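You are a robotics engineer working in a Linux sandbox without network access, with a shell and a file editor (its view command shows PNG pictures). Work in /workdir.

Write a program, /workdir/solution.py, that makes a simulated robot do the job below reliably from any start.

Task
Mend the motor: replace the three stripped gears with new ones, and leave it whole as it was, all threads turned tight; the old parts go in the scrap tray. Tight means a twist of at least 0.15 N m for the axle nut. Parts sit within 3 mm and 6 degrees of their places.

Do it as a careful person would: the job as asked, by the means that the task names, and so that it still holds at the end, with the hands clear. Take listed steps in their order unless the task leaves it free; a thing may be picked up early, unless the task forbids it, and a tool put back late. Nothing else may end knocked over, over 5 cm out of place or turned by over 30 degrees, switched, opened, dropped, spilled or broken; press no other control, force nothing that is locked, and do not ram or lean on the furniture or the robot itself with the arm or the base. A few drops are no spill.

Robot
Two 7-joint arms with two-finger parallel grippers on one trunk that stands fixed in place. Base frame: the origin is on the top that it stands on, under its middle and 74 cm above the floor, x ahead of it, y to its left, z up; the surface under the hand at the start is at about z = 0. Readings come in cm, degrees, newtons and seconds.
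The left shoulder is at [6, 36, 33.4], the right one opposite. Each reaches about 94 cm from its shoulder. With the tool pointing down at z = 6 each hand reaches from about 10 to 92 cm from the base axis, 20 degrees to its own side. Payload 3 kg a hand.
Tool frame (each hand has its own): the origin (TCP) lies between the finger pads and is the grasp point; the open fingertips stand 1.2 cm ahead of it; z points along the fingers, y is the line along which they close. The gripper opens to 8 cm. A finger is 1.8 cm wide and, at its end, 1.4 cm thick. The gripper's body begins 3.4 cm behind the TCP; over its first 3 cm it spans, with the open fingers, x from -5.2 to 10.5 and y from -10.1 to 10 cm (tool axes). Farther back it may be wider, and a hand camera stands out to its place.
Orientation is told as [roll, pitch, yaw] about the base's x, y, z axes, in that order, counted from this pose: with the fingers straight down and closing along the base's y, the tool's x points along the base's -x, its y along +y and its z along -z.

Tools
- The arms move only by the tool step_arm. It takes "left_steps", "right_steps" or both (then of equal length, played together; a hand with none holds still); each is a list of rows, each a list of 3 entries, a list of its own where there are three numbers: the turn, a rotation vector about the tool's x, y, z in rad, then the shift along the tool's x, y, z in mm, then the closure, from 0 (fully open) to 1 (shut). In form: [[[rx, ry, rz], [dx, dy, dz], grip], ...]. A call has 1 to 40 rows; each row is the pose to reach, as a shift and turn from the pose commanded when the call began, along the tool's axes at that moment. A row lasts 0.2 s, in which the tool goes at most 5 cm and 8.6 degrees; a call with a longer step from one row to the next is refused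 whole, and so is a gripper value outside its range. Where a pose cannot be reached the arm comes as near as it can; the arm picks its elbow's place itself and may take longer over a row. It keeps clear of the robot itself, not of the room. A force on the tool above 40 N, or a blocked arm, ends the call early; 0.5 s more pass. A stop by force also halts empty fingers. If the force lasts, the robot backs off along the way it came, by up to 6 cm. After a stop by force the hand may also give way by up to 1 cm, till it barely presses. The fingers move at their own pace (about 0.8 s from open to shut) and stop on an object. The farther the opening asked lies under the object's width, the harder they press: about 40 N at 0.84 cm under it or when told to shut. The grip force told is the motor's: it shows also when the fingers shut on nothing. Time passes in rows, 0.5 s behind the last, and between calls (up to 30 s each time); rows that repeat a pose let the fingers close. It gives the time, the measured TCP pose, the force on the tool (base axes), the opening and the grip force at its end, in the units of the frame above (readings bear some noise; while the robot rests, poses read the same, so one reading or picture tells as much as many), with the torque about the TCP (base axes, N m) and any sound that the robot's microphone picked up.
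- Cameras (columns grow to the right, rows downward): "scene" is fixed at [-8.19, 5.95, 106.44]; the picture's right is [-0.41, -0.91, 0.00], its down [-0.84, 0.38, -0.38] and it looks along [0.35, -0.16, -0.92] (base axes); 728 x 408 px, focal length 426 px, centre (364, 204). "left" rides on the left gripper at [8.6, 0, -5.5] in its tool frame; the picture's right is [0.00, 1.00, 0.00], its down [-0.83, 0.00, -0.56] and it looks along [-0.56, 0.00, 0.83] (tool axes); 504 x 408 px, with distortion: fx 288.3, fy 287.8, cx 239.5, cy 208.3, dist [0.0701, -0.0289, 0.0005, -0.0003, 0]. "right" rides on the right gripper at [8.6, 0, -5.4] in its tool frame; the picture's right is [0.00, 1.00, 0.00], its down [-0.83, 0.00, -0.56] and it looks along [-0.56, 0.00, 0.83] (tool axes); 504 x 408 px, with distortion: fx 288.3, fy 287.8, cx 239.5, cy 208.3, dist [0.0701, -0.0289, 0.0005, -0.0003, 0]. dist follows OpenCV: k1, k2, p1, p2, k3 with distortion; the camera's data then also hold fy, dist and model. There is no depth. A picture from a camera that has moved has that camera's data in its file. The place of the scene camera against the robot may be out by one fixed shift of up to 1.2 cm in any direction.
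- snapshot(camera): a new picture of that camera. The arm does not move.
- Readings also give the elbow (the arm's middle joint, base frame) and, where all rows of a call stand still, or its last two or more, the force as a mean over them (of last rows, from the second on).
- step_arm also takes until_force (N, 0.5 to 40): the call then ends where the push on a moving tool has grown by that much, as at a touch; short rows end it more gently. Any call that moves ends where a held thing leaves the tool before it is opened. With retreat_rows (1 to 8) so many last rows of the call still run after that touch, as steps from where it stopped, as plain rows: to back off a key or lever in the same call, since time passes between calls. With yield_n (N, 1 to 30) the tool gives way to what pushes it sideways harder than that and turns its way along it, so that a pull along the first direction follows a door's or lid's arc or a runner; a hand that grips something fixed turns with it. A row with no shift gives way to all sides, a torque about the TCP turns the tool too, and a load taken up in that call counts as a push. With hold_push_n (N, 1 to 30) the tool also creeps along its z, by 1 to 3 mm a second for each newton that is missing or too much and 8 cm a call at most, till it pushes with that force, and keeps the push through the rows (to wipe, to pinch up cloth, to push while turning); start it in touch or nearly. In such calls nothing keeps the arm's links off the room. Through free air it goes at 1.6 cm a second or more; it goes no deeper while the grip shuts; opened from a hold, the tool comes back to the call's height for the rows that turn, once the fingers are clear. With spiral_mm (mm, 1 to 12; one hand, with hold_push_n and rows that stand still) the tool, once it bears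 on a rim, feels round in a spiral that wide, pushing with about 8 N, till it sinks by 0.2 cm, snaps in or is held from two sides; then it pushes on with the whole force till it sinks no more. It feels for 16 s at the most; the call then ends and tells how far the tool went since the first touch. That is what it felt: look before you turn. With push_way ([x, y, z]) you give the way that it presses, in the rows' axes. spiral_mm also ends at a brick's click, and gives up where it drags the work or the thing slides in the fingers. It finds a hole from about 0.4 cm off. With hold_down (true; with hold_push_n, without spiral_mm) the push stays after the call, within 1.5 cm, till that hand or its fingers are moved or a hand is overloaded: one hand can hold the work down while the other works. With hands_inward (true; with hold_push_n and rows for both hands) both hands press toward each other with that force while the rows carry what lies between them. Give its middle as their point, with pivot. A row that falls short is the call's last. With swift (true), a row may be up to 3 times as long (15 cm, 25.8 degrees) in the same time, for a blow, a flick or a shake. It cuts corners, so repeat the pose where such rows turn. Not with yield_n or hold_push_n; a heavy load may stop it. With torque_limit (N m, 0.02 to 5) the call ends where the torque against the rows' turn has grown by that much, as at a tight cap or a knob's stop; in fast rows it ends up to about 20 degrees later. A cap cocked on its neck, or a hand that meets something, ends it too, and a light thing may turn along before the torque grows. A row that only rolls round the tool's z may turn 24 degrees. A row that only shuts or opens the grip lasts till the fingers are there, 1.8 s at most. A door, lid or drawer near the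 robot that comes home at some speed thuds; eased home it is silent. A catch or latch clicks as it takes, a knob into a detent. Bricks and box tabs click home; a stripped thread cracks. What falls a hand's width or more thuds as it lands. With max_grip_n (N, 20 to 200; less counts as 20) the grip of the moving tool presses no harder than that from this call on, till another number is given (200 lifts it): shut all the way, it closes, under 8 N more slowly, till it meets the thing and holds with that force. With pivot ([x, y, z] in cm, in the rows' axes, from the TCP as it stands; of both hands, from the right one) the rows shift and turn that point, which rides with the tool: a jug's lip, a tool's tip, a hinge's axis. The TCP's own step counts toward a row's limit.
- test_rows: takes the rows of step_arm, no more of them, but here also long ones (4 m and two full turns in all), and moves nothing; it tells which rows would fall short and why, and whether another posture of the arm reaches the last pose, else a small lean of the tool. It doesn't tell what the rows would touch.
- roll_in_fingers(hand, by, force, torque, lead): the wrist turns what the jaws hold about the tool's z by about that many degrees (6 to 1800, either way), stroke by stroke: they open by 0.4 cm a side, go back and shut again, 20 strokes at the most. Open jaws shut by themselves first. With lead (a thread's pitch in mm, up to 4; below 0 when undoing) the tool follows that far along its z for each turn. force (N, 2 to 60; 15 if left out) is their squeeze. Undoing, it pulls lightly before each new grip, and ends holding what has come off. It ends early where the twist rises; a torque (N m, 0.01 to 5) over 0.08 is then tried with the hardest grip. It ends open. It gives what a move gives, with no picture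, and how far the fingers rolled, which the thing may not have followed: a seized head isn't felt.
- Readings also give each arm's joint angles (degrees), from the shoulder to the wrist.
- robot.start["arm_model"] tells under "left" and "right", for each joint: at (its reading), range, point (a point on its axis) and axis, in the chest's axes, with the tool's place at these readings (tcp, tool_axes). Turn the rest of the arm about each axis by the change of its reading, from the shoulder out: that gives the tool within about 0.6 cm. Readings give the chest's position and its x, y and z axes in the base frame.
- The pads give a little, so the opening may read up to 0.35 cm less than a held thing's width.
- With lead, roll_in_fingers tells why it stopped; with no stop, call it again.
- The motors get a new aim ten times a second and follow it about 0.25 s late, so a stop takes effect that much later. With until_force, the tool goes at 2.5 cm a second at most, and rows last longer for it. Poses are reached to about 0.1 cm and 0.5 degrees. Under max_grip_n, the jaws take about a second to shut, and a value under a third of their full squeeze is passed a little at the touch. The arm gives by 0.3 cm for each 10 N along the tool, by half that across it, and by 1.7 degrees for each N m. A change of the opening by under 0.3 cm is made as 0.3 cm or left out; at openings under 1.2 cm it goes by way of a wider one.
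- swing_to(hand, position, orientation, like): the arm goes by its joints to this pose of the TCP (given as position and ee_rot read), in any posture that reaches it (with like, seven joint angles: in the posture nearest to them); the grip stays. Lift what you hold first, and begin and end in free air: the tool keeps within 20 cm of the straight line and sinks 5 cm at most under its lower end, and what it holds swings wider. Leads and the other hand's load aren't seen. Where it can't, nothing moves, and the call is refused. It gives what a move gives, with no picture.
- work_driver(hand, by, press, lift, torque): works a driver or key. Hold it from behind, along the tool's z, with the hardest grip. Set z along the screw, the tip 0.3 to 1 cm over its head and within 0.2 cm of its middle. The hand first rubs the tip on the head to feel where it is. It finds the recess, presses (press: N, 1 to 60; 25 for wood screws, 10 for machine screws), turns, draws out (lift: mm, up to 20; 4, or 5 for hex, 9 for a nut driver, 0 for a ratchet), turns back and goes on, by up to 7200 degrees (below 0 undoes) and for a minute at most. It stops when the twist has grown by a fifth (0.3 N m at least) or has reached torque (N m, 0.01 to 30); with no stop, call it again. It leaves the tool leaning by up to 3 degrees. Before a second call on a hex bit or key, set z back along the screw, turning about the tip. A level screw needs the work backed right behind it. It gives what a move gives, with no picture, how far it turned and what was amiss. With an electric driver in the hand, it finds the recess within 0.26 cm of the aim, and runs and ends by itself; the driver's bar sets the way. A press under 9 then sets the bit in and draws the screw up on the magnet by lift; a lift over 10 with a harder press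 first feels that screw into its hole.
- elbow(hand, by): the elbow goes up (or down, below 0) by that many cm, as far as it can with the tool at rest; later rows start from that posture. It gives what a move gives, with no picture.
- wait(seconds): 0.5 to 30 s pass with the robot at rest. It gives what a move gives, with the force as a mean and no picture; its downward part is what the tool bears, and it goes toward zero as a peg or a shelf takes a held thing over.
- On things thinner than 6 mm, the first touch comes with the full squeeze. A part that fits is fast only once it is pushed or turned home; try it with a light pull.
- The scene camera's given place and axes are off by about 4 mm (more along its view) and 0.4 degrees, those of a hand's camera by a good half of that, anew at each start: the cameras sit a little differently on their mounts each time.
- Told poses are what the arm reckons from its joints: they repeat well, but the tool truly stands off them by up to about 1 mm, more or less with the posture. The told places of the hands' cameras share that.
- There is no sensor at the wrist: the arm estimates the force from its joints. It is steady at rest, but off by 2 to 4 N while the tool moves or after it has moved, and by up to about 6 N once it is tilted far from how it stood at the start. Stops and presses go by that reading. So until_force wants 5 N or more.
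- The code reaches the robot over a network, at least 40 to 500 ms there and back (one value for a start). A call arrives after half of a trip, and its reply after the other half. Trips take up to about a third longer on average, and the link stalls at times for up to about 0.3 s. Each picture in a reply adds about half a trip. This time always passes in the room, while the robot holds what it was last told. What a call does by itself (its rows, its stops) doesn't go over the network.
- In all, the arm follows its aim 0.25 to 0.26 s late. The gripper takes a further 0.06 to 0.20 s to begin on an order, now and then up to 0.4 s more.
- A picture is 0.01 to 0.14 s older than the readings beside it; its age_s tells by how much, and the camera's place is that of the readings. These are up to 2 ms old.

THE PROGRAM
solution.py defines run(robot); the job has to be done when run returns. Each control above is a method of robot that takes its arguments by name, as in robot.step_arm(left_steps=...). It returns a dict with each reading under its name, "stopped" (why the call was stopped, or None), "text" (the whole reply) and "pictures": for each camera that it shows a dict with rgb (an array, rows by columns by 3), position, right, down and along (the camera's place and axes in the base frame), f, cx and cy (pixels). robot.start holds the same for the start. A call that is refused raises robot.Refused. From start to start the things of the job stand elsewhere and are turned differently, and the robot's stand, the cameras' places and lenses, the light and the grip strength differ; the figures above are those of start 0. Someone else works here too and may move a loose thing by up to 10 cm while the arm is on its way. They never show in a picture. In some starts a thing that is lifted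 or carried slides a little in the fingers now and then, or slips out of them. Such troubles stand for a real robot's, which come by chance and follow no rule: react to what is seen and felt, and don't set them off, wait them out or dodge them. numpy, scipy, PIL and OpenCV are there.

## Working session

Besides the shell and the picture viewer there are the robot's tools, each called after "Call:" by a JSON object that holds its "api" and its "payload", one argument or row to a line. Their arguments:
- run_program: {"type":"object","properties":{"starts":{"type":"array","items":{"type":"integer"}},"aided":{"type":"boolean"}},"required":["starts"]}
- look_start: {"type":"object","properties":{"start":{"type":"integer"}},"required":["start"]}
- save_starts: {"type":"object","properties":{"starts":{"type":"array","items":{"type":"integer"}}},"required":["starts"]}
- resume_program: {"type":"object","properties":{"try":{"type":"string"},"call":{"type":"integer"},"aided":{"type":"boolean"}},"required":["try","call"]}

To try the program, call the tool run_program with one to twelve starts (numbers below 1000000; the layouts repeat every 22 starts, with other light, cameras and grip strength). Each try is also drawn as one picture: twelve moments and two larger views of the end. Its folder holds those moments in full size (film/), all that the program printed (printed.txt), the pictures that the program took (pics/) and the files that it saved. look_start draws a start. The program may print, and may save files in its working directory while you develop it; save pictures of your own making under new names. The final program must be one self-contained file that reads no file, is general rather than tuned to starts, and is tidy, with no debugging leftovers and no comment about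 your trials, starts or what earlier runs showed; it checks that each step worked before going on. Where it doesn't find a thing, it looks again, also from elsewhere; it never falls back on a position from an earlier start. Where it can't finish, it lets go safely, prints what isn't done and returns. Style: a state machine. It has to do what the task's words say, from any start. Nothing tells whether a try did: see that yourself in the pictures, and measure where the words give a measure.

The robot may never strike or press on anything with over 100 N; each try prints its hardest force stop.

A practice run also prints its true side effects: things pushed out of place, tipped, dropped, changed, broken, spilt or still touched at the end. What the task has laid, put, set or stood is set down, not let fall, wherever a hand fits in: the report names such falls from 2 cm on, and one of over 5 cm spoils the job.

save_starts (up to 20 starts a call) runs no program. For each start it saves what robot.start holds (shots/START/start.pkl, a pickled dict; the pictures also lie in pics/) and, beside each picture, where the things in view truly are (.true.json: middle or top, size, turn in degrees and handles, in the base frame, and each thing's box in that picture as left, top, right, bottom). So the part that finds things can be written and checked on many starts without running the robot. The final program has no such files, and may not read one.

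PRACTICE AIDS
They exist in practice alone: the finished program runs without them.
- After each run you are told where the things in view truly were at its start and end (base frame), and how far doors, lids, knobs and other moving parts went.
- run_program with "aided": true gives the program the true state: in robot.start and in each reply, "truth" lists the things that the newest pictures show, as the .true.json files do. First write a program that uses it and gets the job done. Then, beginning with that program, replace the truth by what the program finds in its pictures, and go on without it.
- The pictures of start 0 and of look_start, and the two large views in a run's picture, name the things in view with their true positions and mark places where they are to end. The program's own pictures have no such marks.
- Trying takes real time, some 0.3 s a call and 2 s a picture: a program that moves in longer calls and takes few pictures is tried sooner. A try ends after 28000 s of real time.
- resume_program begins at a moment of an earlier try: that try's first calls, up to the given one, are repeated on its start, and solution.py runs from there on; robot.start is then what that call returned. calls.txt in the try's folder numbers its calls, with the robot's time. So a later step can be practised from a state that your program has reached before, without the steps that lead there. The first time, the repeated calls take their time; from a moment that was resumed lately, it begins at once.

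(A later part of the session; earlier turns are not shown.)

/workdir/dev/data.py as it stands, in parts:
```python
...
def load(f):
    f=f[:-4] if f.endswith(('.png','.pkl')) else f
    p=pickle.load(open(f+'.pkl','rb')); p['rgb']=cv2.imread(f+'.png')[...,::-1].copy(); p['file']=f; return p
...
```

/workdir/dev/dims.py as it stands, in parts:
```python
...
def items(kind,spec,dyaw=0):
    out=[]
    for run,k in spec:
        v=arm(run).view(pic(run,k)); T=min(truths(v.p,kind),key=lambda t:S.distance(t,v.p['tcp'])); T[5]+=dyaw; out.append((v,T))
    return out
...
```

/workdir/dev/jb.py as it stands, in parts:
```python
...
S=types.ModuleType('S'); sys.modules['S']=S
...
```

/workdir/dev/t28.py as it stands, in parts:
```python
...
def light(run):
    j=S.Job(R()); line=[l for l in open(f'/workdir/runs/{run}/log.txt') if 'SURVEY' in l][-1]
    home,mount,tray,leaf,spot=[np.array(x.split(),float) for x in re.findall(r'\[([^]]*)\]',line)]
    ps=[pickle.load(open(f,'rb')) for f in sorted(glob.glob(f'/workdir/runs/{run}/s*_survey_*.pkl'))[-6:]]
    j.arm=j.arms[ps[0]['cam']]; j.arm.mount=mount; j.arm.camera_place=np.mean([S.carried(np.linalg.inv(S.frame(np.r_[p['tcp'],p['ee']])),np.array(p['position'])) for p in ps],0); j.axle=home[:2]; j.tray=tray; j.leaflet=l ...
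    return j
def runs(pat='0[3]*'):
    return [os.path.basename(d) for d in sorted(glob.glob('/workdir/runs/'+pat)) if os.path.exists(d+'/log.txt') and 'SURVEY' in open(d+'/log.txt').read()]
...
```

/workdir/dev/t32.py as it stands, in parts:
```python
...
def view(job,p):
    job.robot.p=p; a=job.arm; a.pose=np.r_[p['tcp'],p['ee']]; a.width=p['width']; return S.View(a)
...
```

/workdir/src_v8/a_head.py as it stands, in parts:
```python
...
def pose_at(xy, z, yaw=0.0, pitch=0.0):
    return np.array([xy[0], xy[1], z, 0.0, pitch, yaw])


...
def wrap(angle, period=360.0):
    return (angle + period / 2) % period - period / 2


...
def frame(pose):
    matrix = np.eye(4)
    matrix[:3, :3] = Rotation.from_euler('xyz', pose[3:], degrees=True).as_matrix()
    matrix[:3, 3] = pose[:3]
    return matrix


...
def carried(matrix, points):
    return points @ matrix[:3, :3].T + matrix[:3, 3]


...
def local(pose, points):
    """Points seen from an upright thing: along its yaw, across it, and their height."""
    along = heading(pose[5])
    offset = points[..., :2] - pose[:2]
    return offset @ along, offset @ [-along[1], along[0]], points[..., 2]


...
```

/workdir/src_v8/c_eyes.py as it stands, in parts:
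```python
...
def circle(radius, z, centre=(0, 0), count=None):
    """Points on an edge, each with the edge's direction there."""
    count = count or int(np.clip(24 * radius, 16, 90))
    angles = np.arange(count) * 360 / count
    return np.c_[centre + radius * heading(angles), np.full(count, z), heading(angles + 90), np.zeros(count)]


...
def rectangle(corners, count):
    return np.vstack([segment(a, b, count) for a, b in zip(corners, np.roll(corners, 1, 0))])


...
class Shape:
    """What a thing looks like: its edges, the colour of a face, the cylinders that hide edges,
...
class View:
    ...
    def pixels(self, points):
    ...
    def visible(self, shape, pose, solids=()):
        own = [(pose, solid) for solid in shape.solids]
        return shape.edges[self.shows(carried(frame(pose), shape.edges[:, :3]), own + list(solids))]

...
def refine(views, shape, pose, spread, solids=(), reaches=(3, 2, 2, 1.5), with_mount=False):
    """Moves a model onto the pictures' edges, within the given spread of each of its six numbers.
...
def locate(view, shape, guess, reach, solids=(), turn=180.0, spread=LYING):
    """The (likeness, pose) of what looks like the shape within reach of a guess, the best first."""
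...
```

```bash
cd /workdir/dev && cat > t48.py <<'EOF'
from t28 import *
C=S.CORNERS
def rect(size,z,n=20): return S.rectangle(np.c_[C*np.array(size)/2,np.full(4,z)],n)
models={'now':[rect((20,13),3)],'foot':[rect((20,13),3),rect((20,13),0)],'rims':[rect((20,13),3),rect((19.4,12.4),3)],
 'all':[rect((20,13),3),rect((19.4,12.4),3),rect((20,13),0)]}
res={}; ims=[]
for run in runs('03[678]*'):
    j=light(run); fs=sorted(glob.glob(f'/workdir/runs/{run}/s*_scrap_*.pkl'))
    t=[t for f in fs[:2] for t in pickle.load(open(f,'rb'))['truth'] or [] if t['name'] in('scrap tray','mot scrap')]
    if not t: continue
    t=t[0]; c=np.array(t.get('centre',t.get('top')))
    sv=sorted(glob.glob(f'/workdir/runs/{run}/s*_survey_*.pkl'))[-6:]
    vs=[view(j,load(f)) for f in sv]
    if len(ims)<6 and run[-3:] in('269','252','272'):
        for v in (vs[0],vs[1],vs[2]):
            im=v.image[...,::-1].astype('u1').copy()
            for p in v.pixels(S.carried(S.frame(S.pose_at(c,0,t['yaw'])),np.vstack(models['foot'])[:,:3])): cv2.circle(im,tuple(np.round(p).astype(int)),0,(0,255,255),-1)
            ims.append(im)
    for k,m in models.items():
        sh=S.Shape(m,180,'red',np.c_[S.TRAY.face,S.TRAY.face],enough=0.3)
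        for name,use in (('wb',[vs[0],vs[2]]),('wfb',vs[:3]),('all',vs)):
            use=[v for v in use if len(v.visible(sh,j.tray))>=10]
            p=S.refine(use,sh,j.tray,S.LYING,reaches=(5,4,3,2))
            a,b,_=S.local(S.pose_at(c,0,t['yaw']),p[:3]); res.setdefault(k+' '+name,[]).append([a,b,S.wrap(p[5]-t['yaw'],180),len(use)])
for k,r in res.items():
    r=np.array(r); print(k,r.mean(0),r.std(0),abs(r).max(0),r[:,3].min())
cv2.imwrite('/workdir/v/m.png',np.vstack([np.hstack(ims[:3]),np.hstack(ims[3:6])]))
EOF
python t48.py
```

```text
now wb [ 0.27  0.08 -0.1   1.39] [0.32 0.12 0.68 0.49] [0.93 0.35 1.82 2.  ] 1.0
now wfb [ 0.26 -0.   -0.09  2.39] [0.29 0.11 0.51 0.49] [0.95 0.23 1.46 3.  ] 2.0
now all [ 0.21  0.06 -0.18  4.39] [0.31 0.11 0.66 0.49] [0.83 0.27 1.87 5.  ] 4.0
foot wb [ 0.18  0.04 -0.02  1.47] [0.33 0.14 0.81 0.5 ] [0.91 0.37 2.3  2.  ] 1.0
foot wfb [ 0.17  0.01 -0.    2.47] [0.3  0.14 0.71 0.5 ] [0.71 0.31 1.88 3.  ] 2.0
foot all [ 0.11  0.03 -0.05  4.47] [0.3  0.12 0.75 0.5 ] [0.79 0.25 2.68 5.  ] 4.0
rims wb [0.13 0.09 0.13 1.44] [0.2  0.11 0.55 0.5 ] [0.75 0.32 1.33 2.  ] 1.0
rims wfb [0.16 0.08 0.07 2.44] [0.2  0.09 0.43 0.5 ] [0.76 0.29 1.38 3.  ] 2.0
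rims all [0.16 0.07 0.03 4.44] [0.18 0.1  0.4  0.5 ] [0.64 0.29 1.16 5.  ] 4.0
all wb [0.09 0.05 0.1  1.47] [0.21 0.12 0.66 0.5 ] [0.73 0.31 1.75 2.  ] 1.0
all wfb [0.1  0.07 0.04 2.47] [0.19 0.13 0.56 0.5 ] [0.61 0.33 1.54 3.  ] 2.0
all all [0.11 0.06 0.01 4.5 ] [0.18 0.11 0.56 0.5 ] [0.56 0.28 1.52 5.  ] 4.0
```

View /workdir/v/m.png

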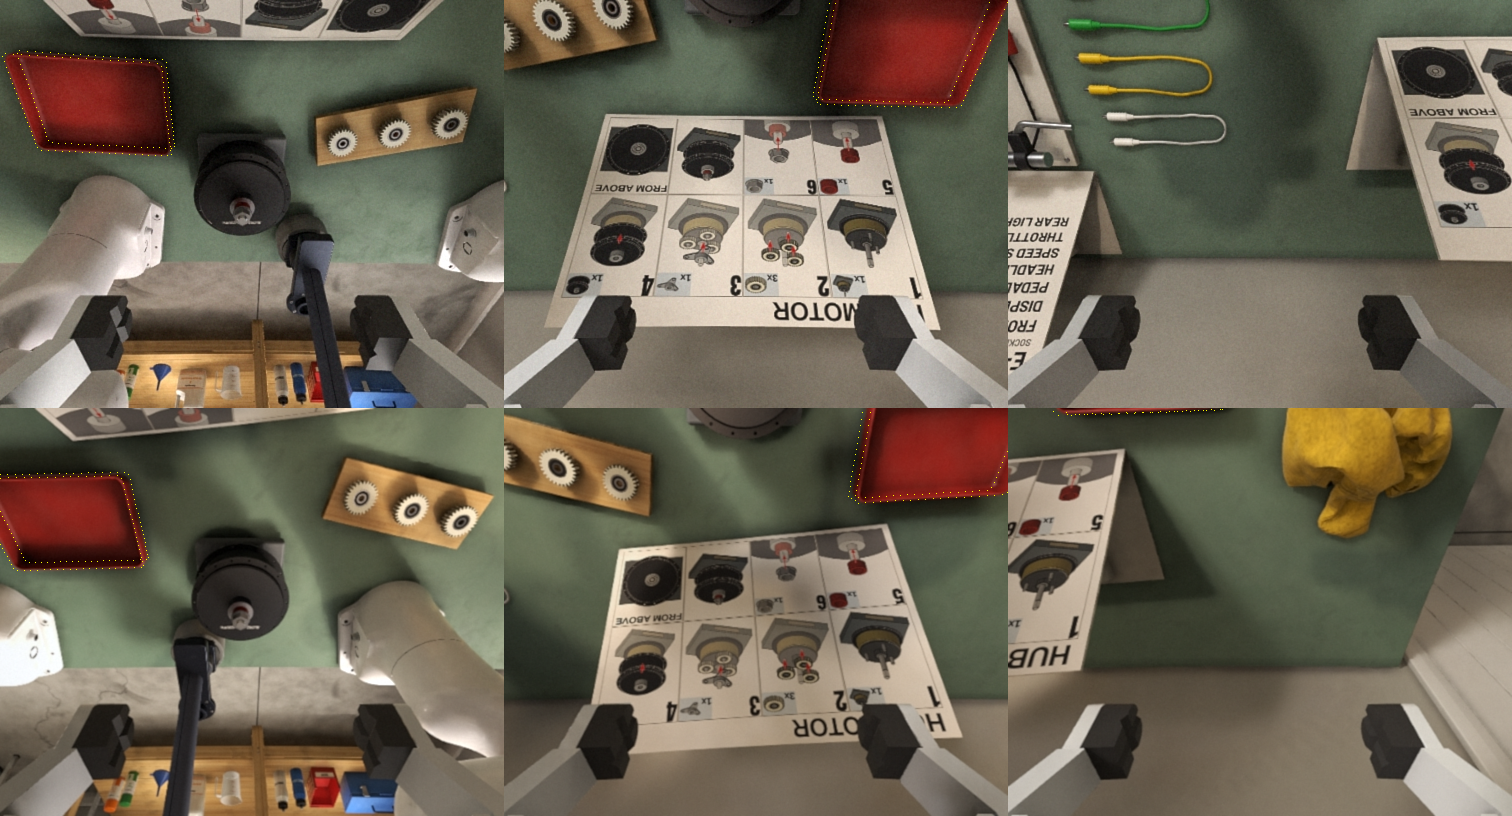

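```bash
cd /workdir/dev && cat > t49.py <<'EOF'
from t28 import *
C=S.CORNERS
def rect(size,z,n=20): return S.rectangle(np.c_[C*np.array(size)/2,np.full(4,z)],n)
models={'now':[rect((20,13),3)],'rims':[rect((20,13),3),rect((19.4,12.4),3)]}
res={}; ims=[]
for run in runs('03[78]*'):
    j=light(run); fs=sorted(glob.glob(f'/workdir/runs/{run}/s*_finish_*.pkl'))
    if not fs: continue
    t=[t for f in fs[:2] for t in pickle.load(open(f,'rb'))['truth'] or [] if t['name'] in('scrap tray','mot scrap')]
    t=t[0]; c=np.array(t.get('centre',t.get('top')))
    sv=sorted(glob.glob(f'/workdir/runs/{run}/s*_survey_*.pkl'))[-6:]
    vs=[view(j,load(f)) for f in sv[:2]]; v=view(j,load(fs[0]))
    if len(ims)<6: ims.append(v.image[...,::-1].astype('u1'))
    for k,m in models.items():
        sh=S.Shape(m,180,'red',np.c_[S.TRAY.face,S.TRAY.face],enough=0.5)
        f=S.locate(v,sh,j.tray,12,turn=45); p=f[0][1]
        for name,q in (('one',p),('two',S.refine([v,vs[0]],sh,p,S.LYING))):
            a,b,_=S.local(S.pose_at(c,0,t['yaw']),q[:3]); res.setdefault(k+name,[]).append([a,b,S.wrap(q[5]-t['yaw'],180),f[0][0]])
for k,r in res.items():
    r=np.array(r); print(k,r.mean(0),r.std(0),abs(r).max(0),r[:,3].min())
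cv2.imwrite('/workdir/v/m.png',cv2.resize(np.vstack([np.hstack(ims[:3]),np.hstack(ims[3:6])]),None,fx=0.6,fy=0.6))
EOF
python t49.py
```

```text
nowone [-0.04 -0.03  0.03  0.82] [0.15 0.09 0.31 0.03] [0.39 0.23 0.63 0.89] 0.7617165641033623
nowtwo [-0.04 -0.02  0.04  0.82] [0.15 0.09 0.34 0.03] [0.37 0.22 0.66 0.89] 0.7617165641033623
rimsone [ 0.01 -0.02  0.02  0.8 ] [0.1  0.1  0.32 0.03] [0.21 0.23 0.69 0.85] 0.7091042553726754
rimstwo [ 0.01 -0.02  0.02  0.8 ] [0.1  0.1  0.32 0.03] [0.17 0.23 0.63 0.85] 0.7091042553726754
```

View /workdir/v/m.png

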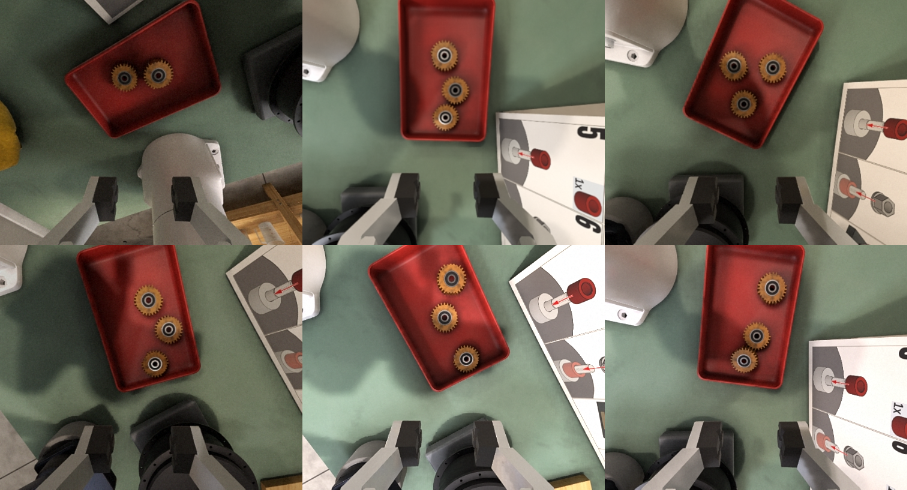

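```bash
cd /workdir && ls && ls src dev && cat build.sh && wc -l src/* && cat src/a_head.py
```

```text
__pycache__
build.sh
dev
pics
runs
shots
solution.py
src
src_v1
src_v2
src_v3
src_v4
src_v5
src_v6
src_v7
src_v8
start0
v
dev:
__pycache__
base.py
col.py
data.py
devwrap.py
dims.py
e1.py
e2.py
e3.py
e4.py
e5.py
e6.py
e7.py
e8.py
ed.py
explore1.py
final.py
fk.py
jb.py
kin.py
lg.sh
mock.py
mont.py
pv.py
stub_eyes.py
sum.sh
t1.py
t10.py
t11.py
t12.py
t12b.py
t13.py
t14.py
t15.py
t16.py
t17.py
t18.py
t19.py
t2.py
t20.py
t21.py
t22.py
t23.py
t24.py
t25.py
t26.py
t27.py
t28.py
t29.py
t3.py
t30.py
t31.py
t32.py
t33.py
t34.py
t4.py
t40.py
t41.py
t42.py
t43.py
t44.py
t45.py
t46.py
t47.py
t48.py
t49.py
t5.py
t6.py
t7.py
t8.py
t9.py
topv.py
tr.py

src:
a_head.py
b_arm.py
c_eyes.py
d_job.py
#!/bin/bash
# usage: build.sh dev|final
cd /workdir
python - $1 <<'P'
import sys
files=['src/a_head.py','src/b_arm.py','src/c_eyes.py','src/d_job.py']+(['dev/devwrap.py'] if sys.argv[1]=='dev' else [])
text='\n\n\n'.join(open(f).read().strip('\n') for f in files)+'\n'
if sys.argv[1]=='final': text=''.join(l for l in text.splitlines(True) if not l.rstrip().endswith('# dev'))
open('/workdir/solution.py','w').write(text)
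P
python -m py_compile solution.py
  159 src/a_head.py
  204 src/b_arm.py
  496 src/c_eyes.py
  823 src/d_job.py
 1682 total
"""Mend the hub motor: take it apart, scrap the stripped gears, fit new ones and close it again.

Lengths are in cm and angles in degrees. A pose is [x, y, z, roll, pitch, yaw] in the base frame.
The pose of a part is that of the middle of its underside. The hand's frame has its origin at the
TCP and lies like the base frame when the fingers point straight down at yaw 0, so its camera
stands on its -x side and a positive pitch leans the hand away from the camera.
"""
from dataclasses import dataclass, replace
from itertools import islice, product

import cv2
import numpy as np
from scipy import ndimage
from scipy.spatial.transform import Rotation


# ---------------------------------------------------------------- geometry

def pose_at(xy, z, yaw=0.0, pitch=0.0):
    return np.array([xy[0], xy[1], z, 0.0, pitch, yaw])


def raised(pose, by):
    return pose + [0, 0, by, 0, 0, 0]


def turned(pose, by):
    return pose + [0, 0, 0, 0, 0, by]


def at_height(pose, z):
    return raised(pose, z - pose[2])


def wrap(angle, period=360.0):
    return (angle + period / 2) % period - period / 2


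def heading(angle):
    angle = np.radians(angle)
    return np.stack([np.cos(angle), np.sin(angle)], -1)


def bearing(vector):
    return np.degrees(np.arctan2(vector[..., 1], vector[..., 0]))


def distance(a, b):
    """As seen from above."""
    return np.linalg.norm(np.asarray(a)[..., :2] - np.asarray(b)[..., :2], axis=-1)


def frame(pose):
    matrix = np.eye(4)
    matrix[:3, :3] = Rotation.from_euler('xyz', pose[3:], degrees=True).as_matrix()
    matrix[:3, 3] = pose[:3]
    return matrix


def pose_of(matrix, yaw_near=0.0):
    pose = np.r_[matrix[:3, 3], Rotation.from_matrix(matrix[:3, :3]).as_euler('xyz', degrees=True)]
    pose[5] = yaw_near + wrap(pose[5] - yaw_near)
    return pose


def carried(matrix, points):
    return points @ matrix[:3, :3].T + matrix[:3, 3]


def leaned(pose, toward, by):
    """The pose with its top tipped toward a bearing."""
    matrix = frame(pose)
    matrix[:3, :3] = Rotation.from_rotvec(np.r_[by * heading(toward + 90), 0], degrees=True).as_matrix() @ matrix[:3, :3]
    return pose_of(matrix, pose[5])


def slant(matrix):
    """The angle of a frame's z axis from the upright."""
    return np.degrees(np.arccos(np.clip(matrix[2, 2], -1, 1)))


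def local(pose, points):
    """Points seen from an upright thing: along its yaw, across it, and their height."""
    along = heading(pose[5])
    offset = points[..., :2] - pose[:2]
    return offset @ along, offset @ [-along[1], along[0]], points[..., 2]


def cheapest_first(options):
    """The options of (cost, option) pairs."""
    return [option for _, option in sorted(options, key=lambda entry: entry[0])]


def line_through(poses, step, turn):
    """Evenly spaced poses on the straight lines from the first pose to the last."""
    line = []
    for start, end in zip(poses, poses[1:]):
        change = end - start
        count = max(np.linalg.norm(change[:3]) / step, np.linalg.norm(change[3:]) / turn, 1)
        line += list(np.linspace(start, end, int(np.ceil(count)) + 1)[1:])
    return line


# ---------------------------------------------------------------- the motor's parts

@dataclass(frozen=True)
class Kind:
    name: str
    radius: float
    height: float
    seat: float         # height of its underside in the motor
    entry: float        # height of its underside where its bore meets the axle or pin
    grip_height: float  # of the TCP over its underside
    width: float        # between the pads
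    opening: float      # of the fingers that clears it in the motor
    leeway: tuple       # by how much less and more the hand may lean and still fit it
    keyed: float = 0.0  # height over its seat from which it goes on only at the right yaw
    lean: float = 0.0   # pitch of the hand that keeps the gripper's body clear of the axle
    reversible: bool = False

    def middle(self, pose):
        return carried(frame(pose), np.array([0, 0, self.height / 2]))

    def rims(self):
        """Points round its underside and its top."""
        rings = (self.radius, 0), (min(self.radius, self.width / 2), self.height)
        return np.vstack([np.c_[radius * heading(np.arange(0, 360, 30)), np.full(12, z)] for radius, z in rings])

    def lowest(self, pose):
        return carried(frame(pose), self.rims())[:, 2].min()


AXLE_TOP = 15.9
SHELL_DECK = 6.53           # height of the shell's flat top over its underside
PIN_TOP = 10.3
PIN_CIRCLE = 3.375
SUN_TOP = 9.5
SUN_TEETH, GEAR_TEETH, RING_TEETH = 18, 27, 72
TOOTH = 360 / GEAR_TEETH
THREAD_PITCH_MM = 1.75

NUT = Kind('axle nut', 1.25, 1.2, 14.3, AXLE_TOP, 1.55, 1.9, 3.2, (-4, 4))
SPACER = Kind('spacer', 1.1, 1.3, 13.0, AXLE_TOP, 1.35, 2.15, 3.35, (-21, 21), reversible=True)
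SHELL = Kind('hub shell', 7.0, 8.0, 5.0, AXLE_TOP - 6.0, 7.9, 3.4, 4.6, (-8, 8), keyed=1.2)
PLATE = Kind('retaining plate', 4.3, 1.4, 9.6, AXLE_TOP, 1.93, 2.85, 3.75, (-6, 6), keyed=0.7, lean=40)
OLD_GEAR = Kind('stripped gear', 2.175, 1.2, 8.3, PIN_TOP, 1.4, 4.2, 5.4, (-4, 17), reversible=True)
NEW_GEAR = Kind('new gear', 2.175, 1.2, 8.3, PIN_TOP, 1.4, 4.2, 5.4, (-4, 17), keyed=1.2, reversible=True)

BOARD_SIZE, BOARD_TOP, PEG_SEAT = (22.0, 8.0), 1.5, 2.3
TRAY_SIZE, TRAY_RIM, TRAY_FLOOR = np.array([20.0, 13.0]), 3.0, 0.4
LEAFLET_WIDTH, LEAFLET_DEPTH, LEAFLET_HEIGHT, LEAFLET_SLOPE = 42.0, 19.3, 26.5, 1.75


class Setback(Exception):
    """A step did not work out; the job looks again and repeats it."""


class Slipped(Setback):
    """The part has left the fingers."""
```

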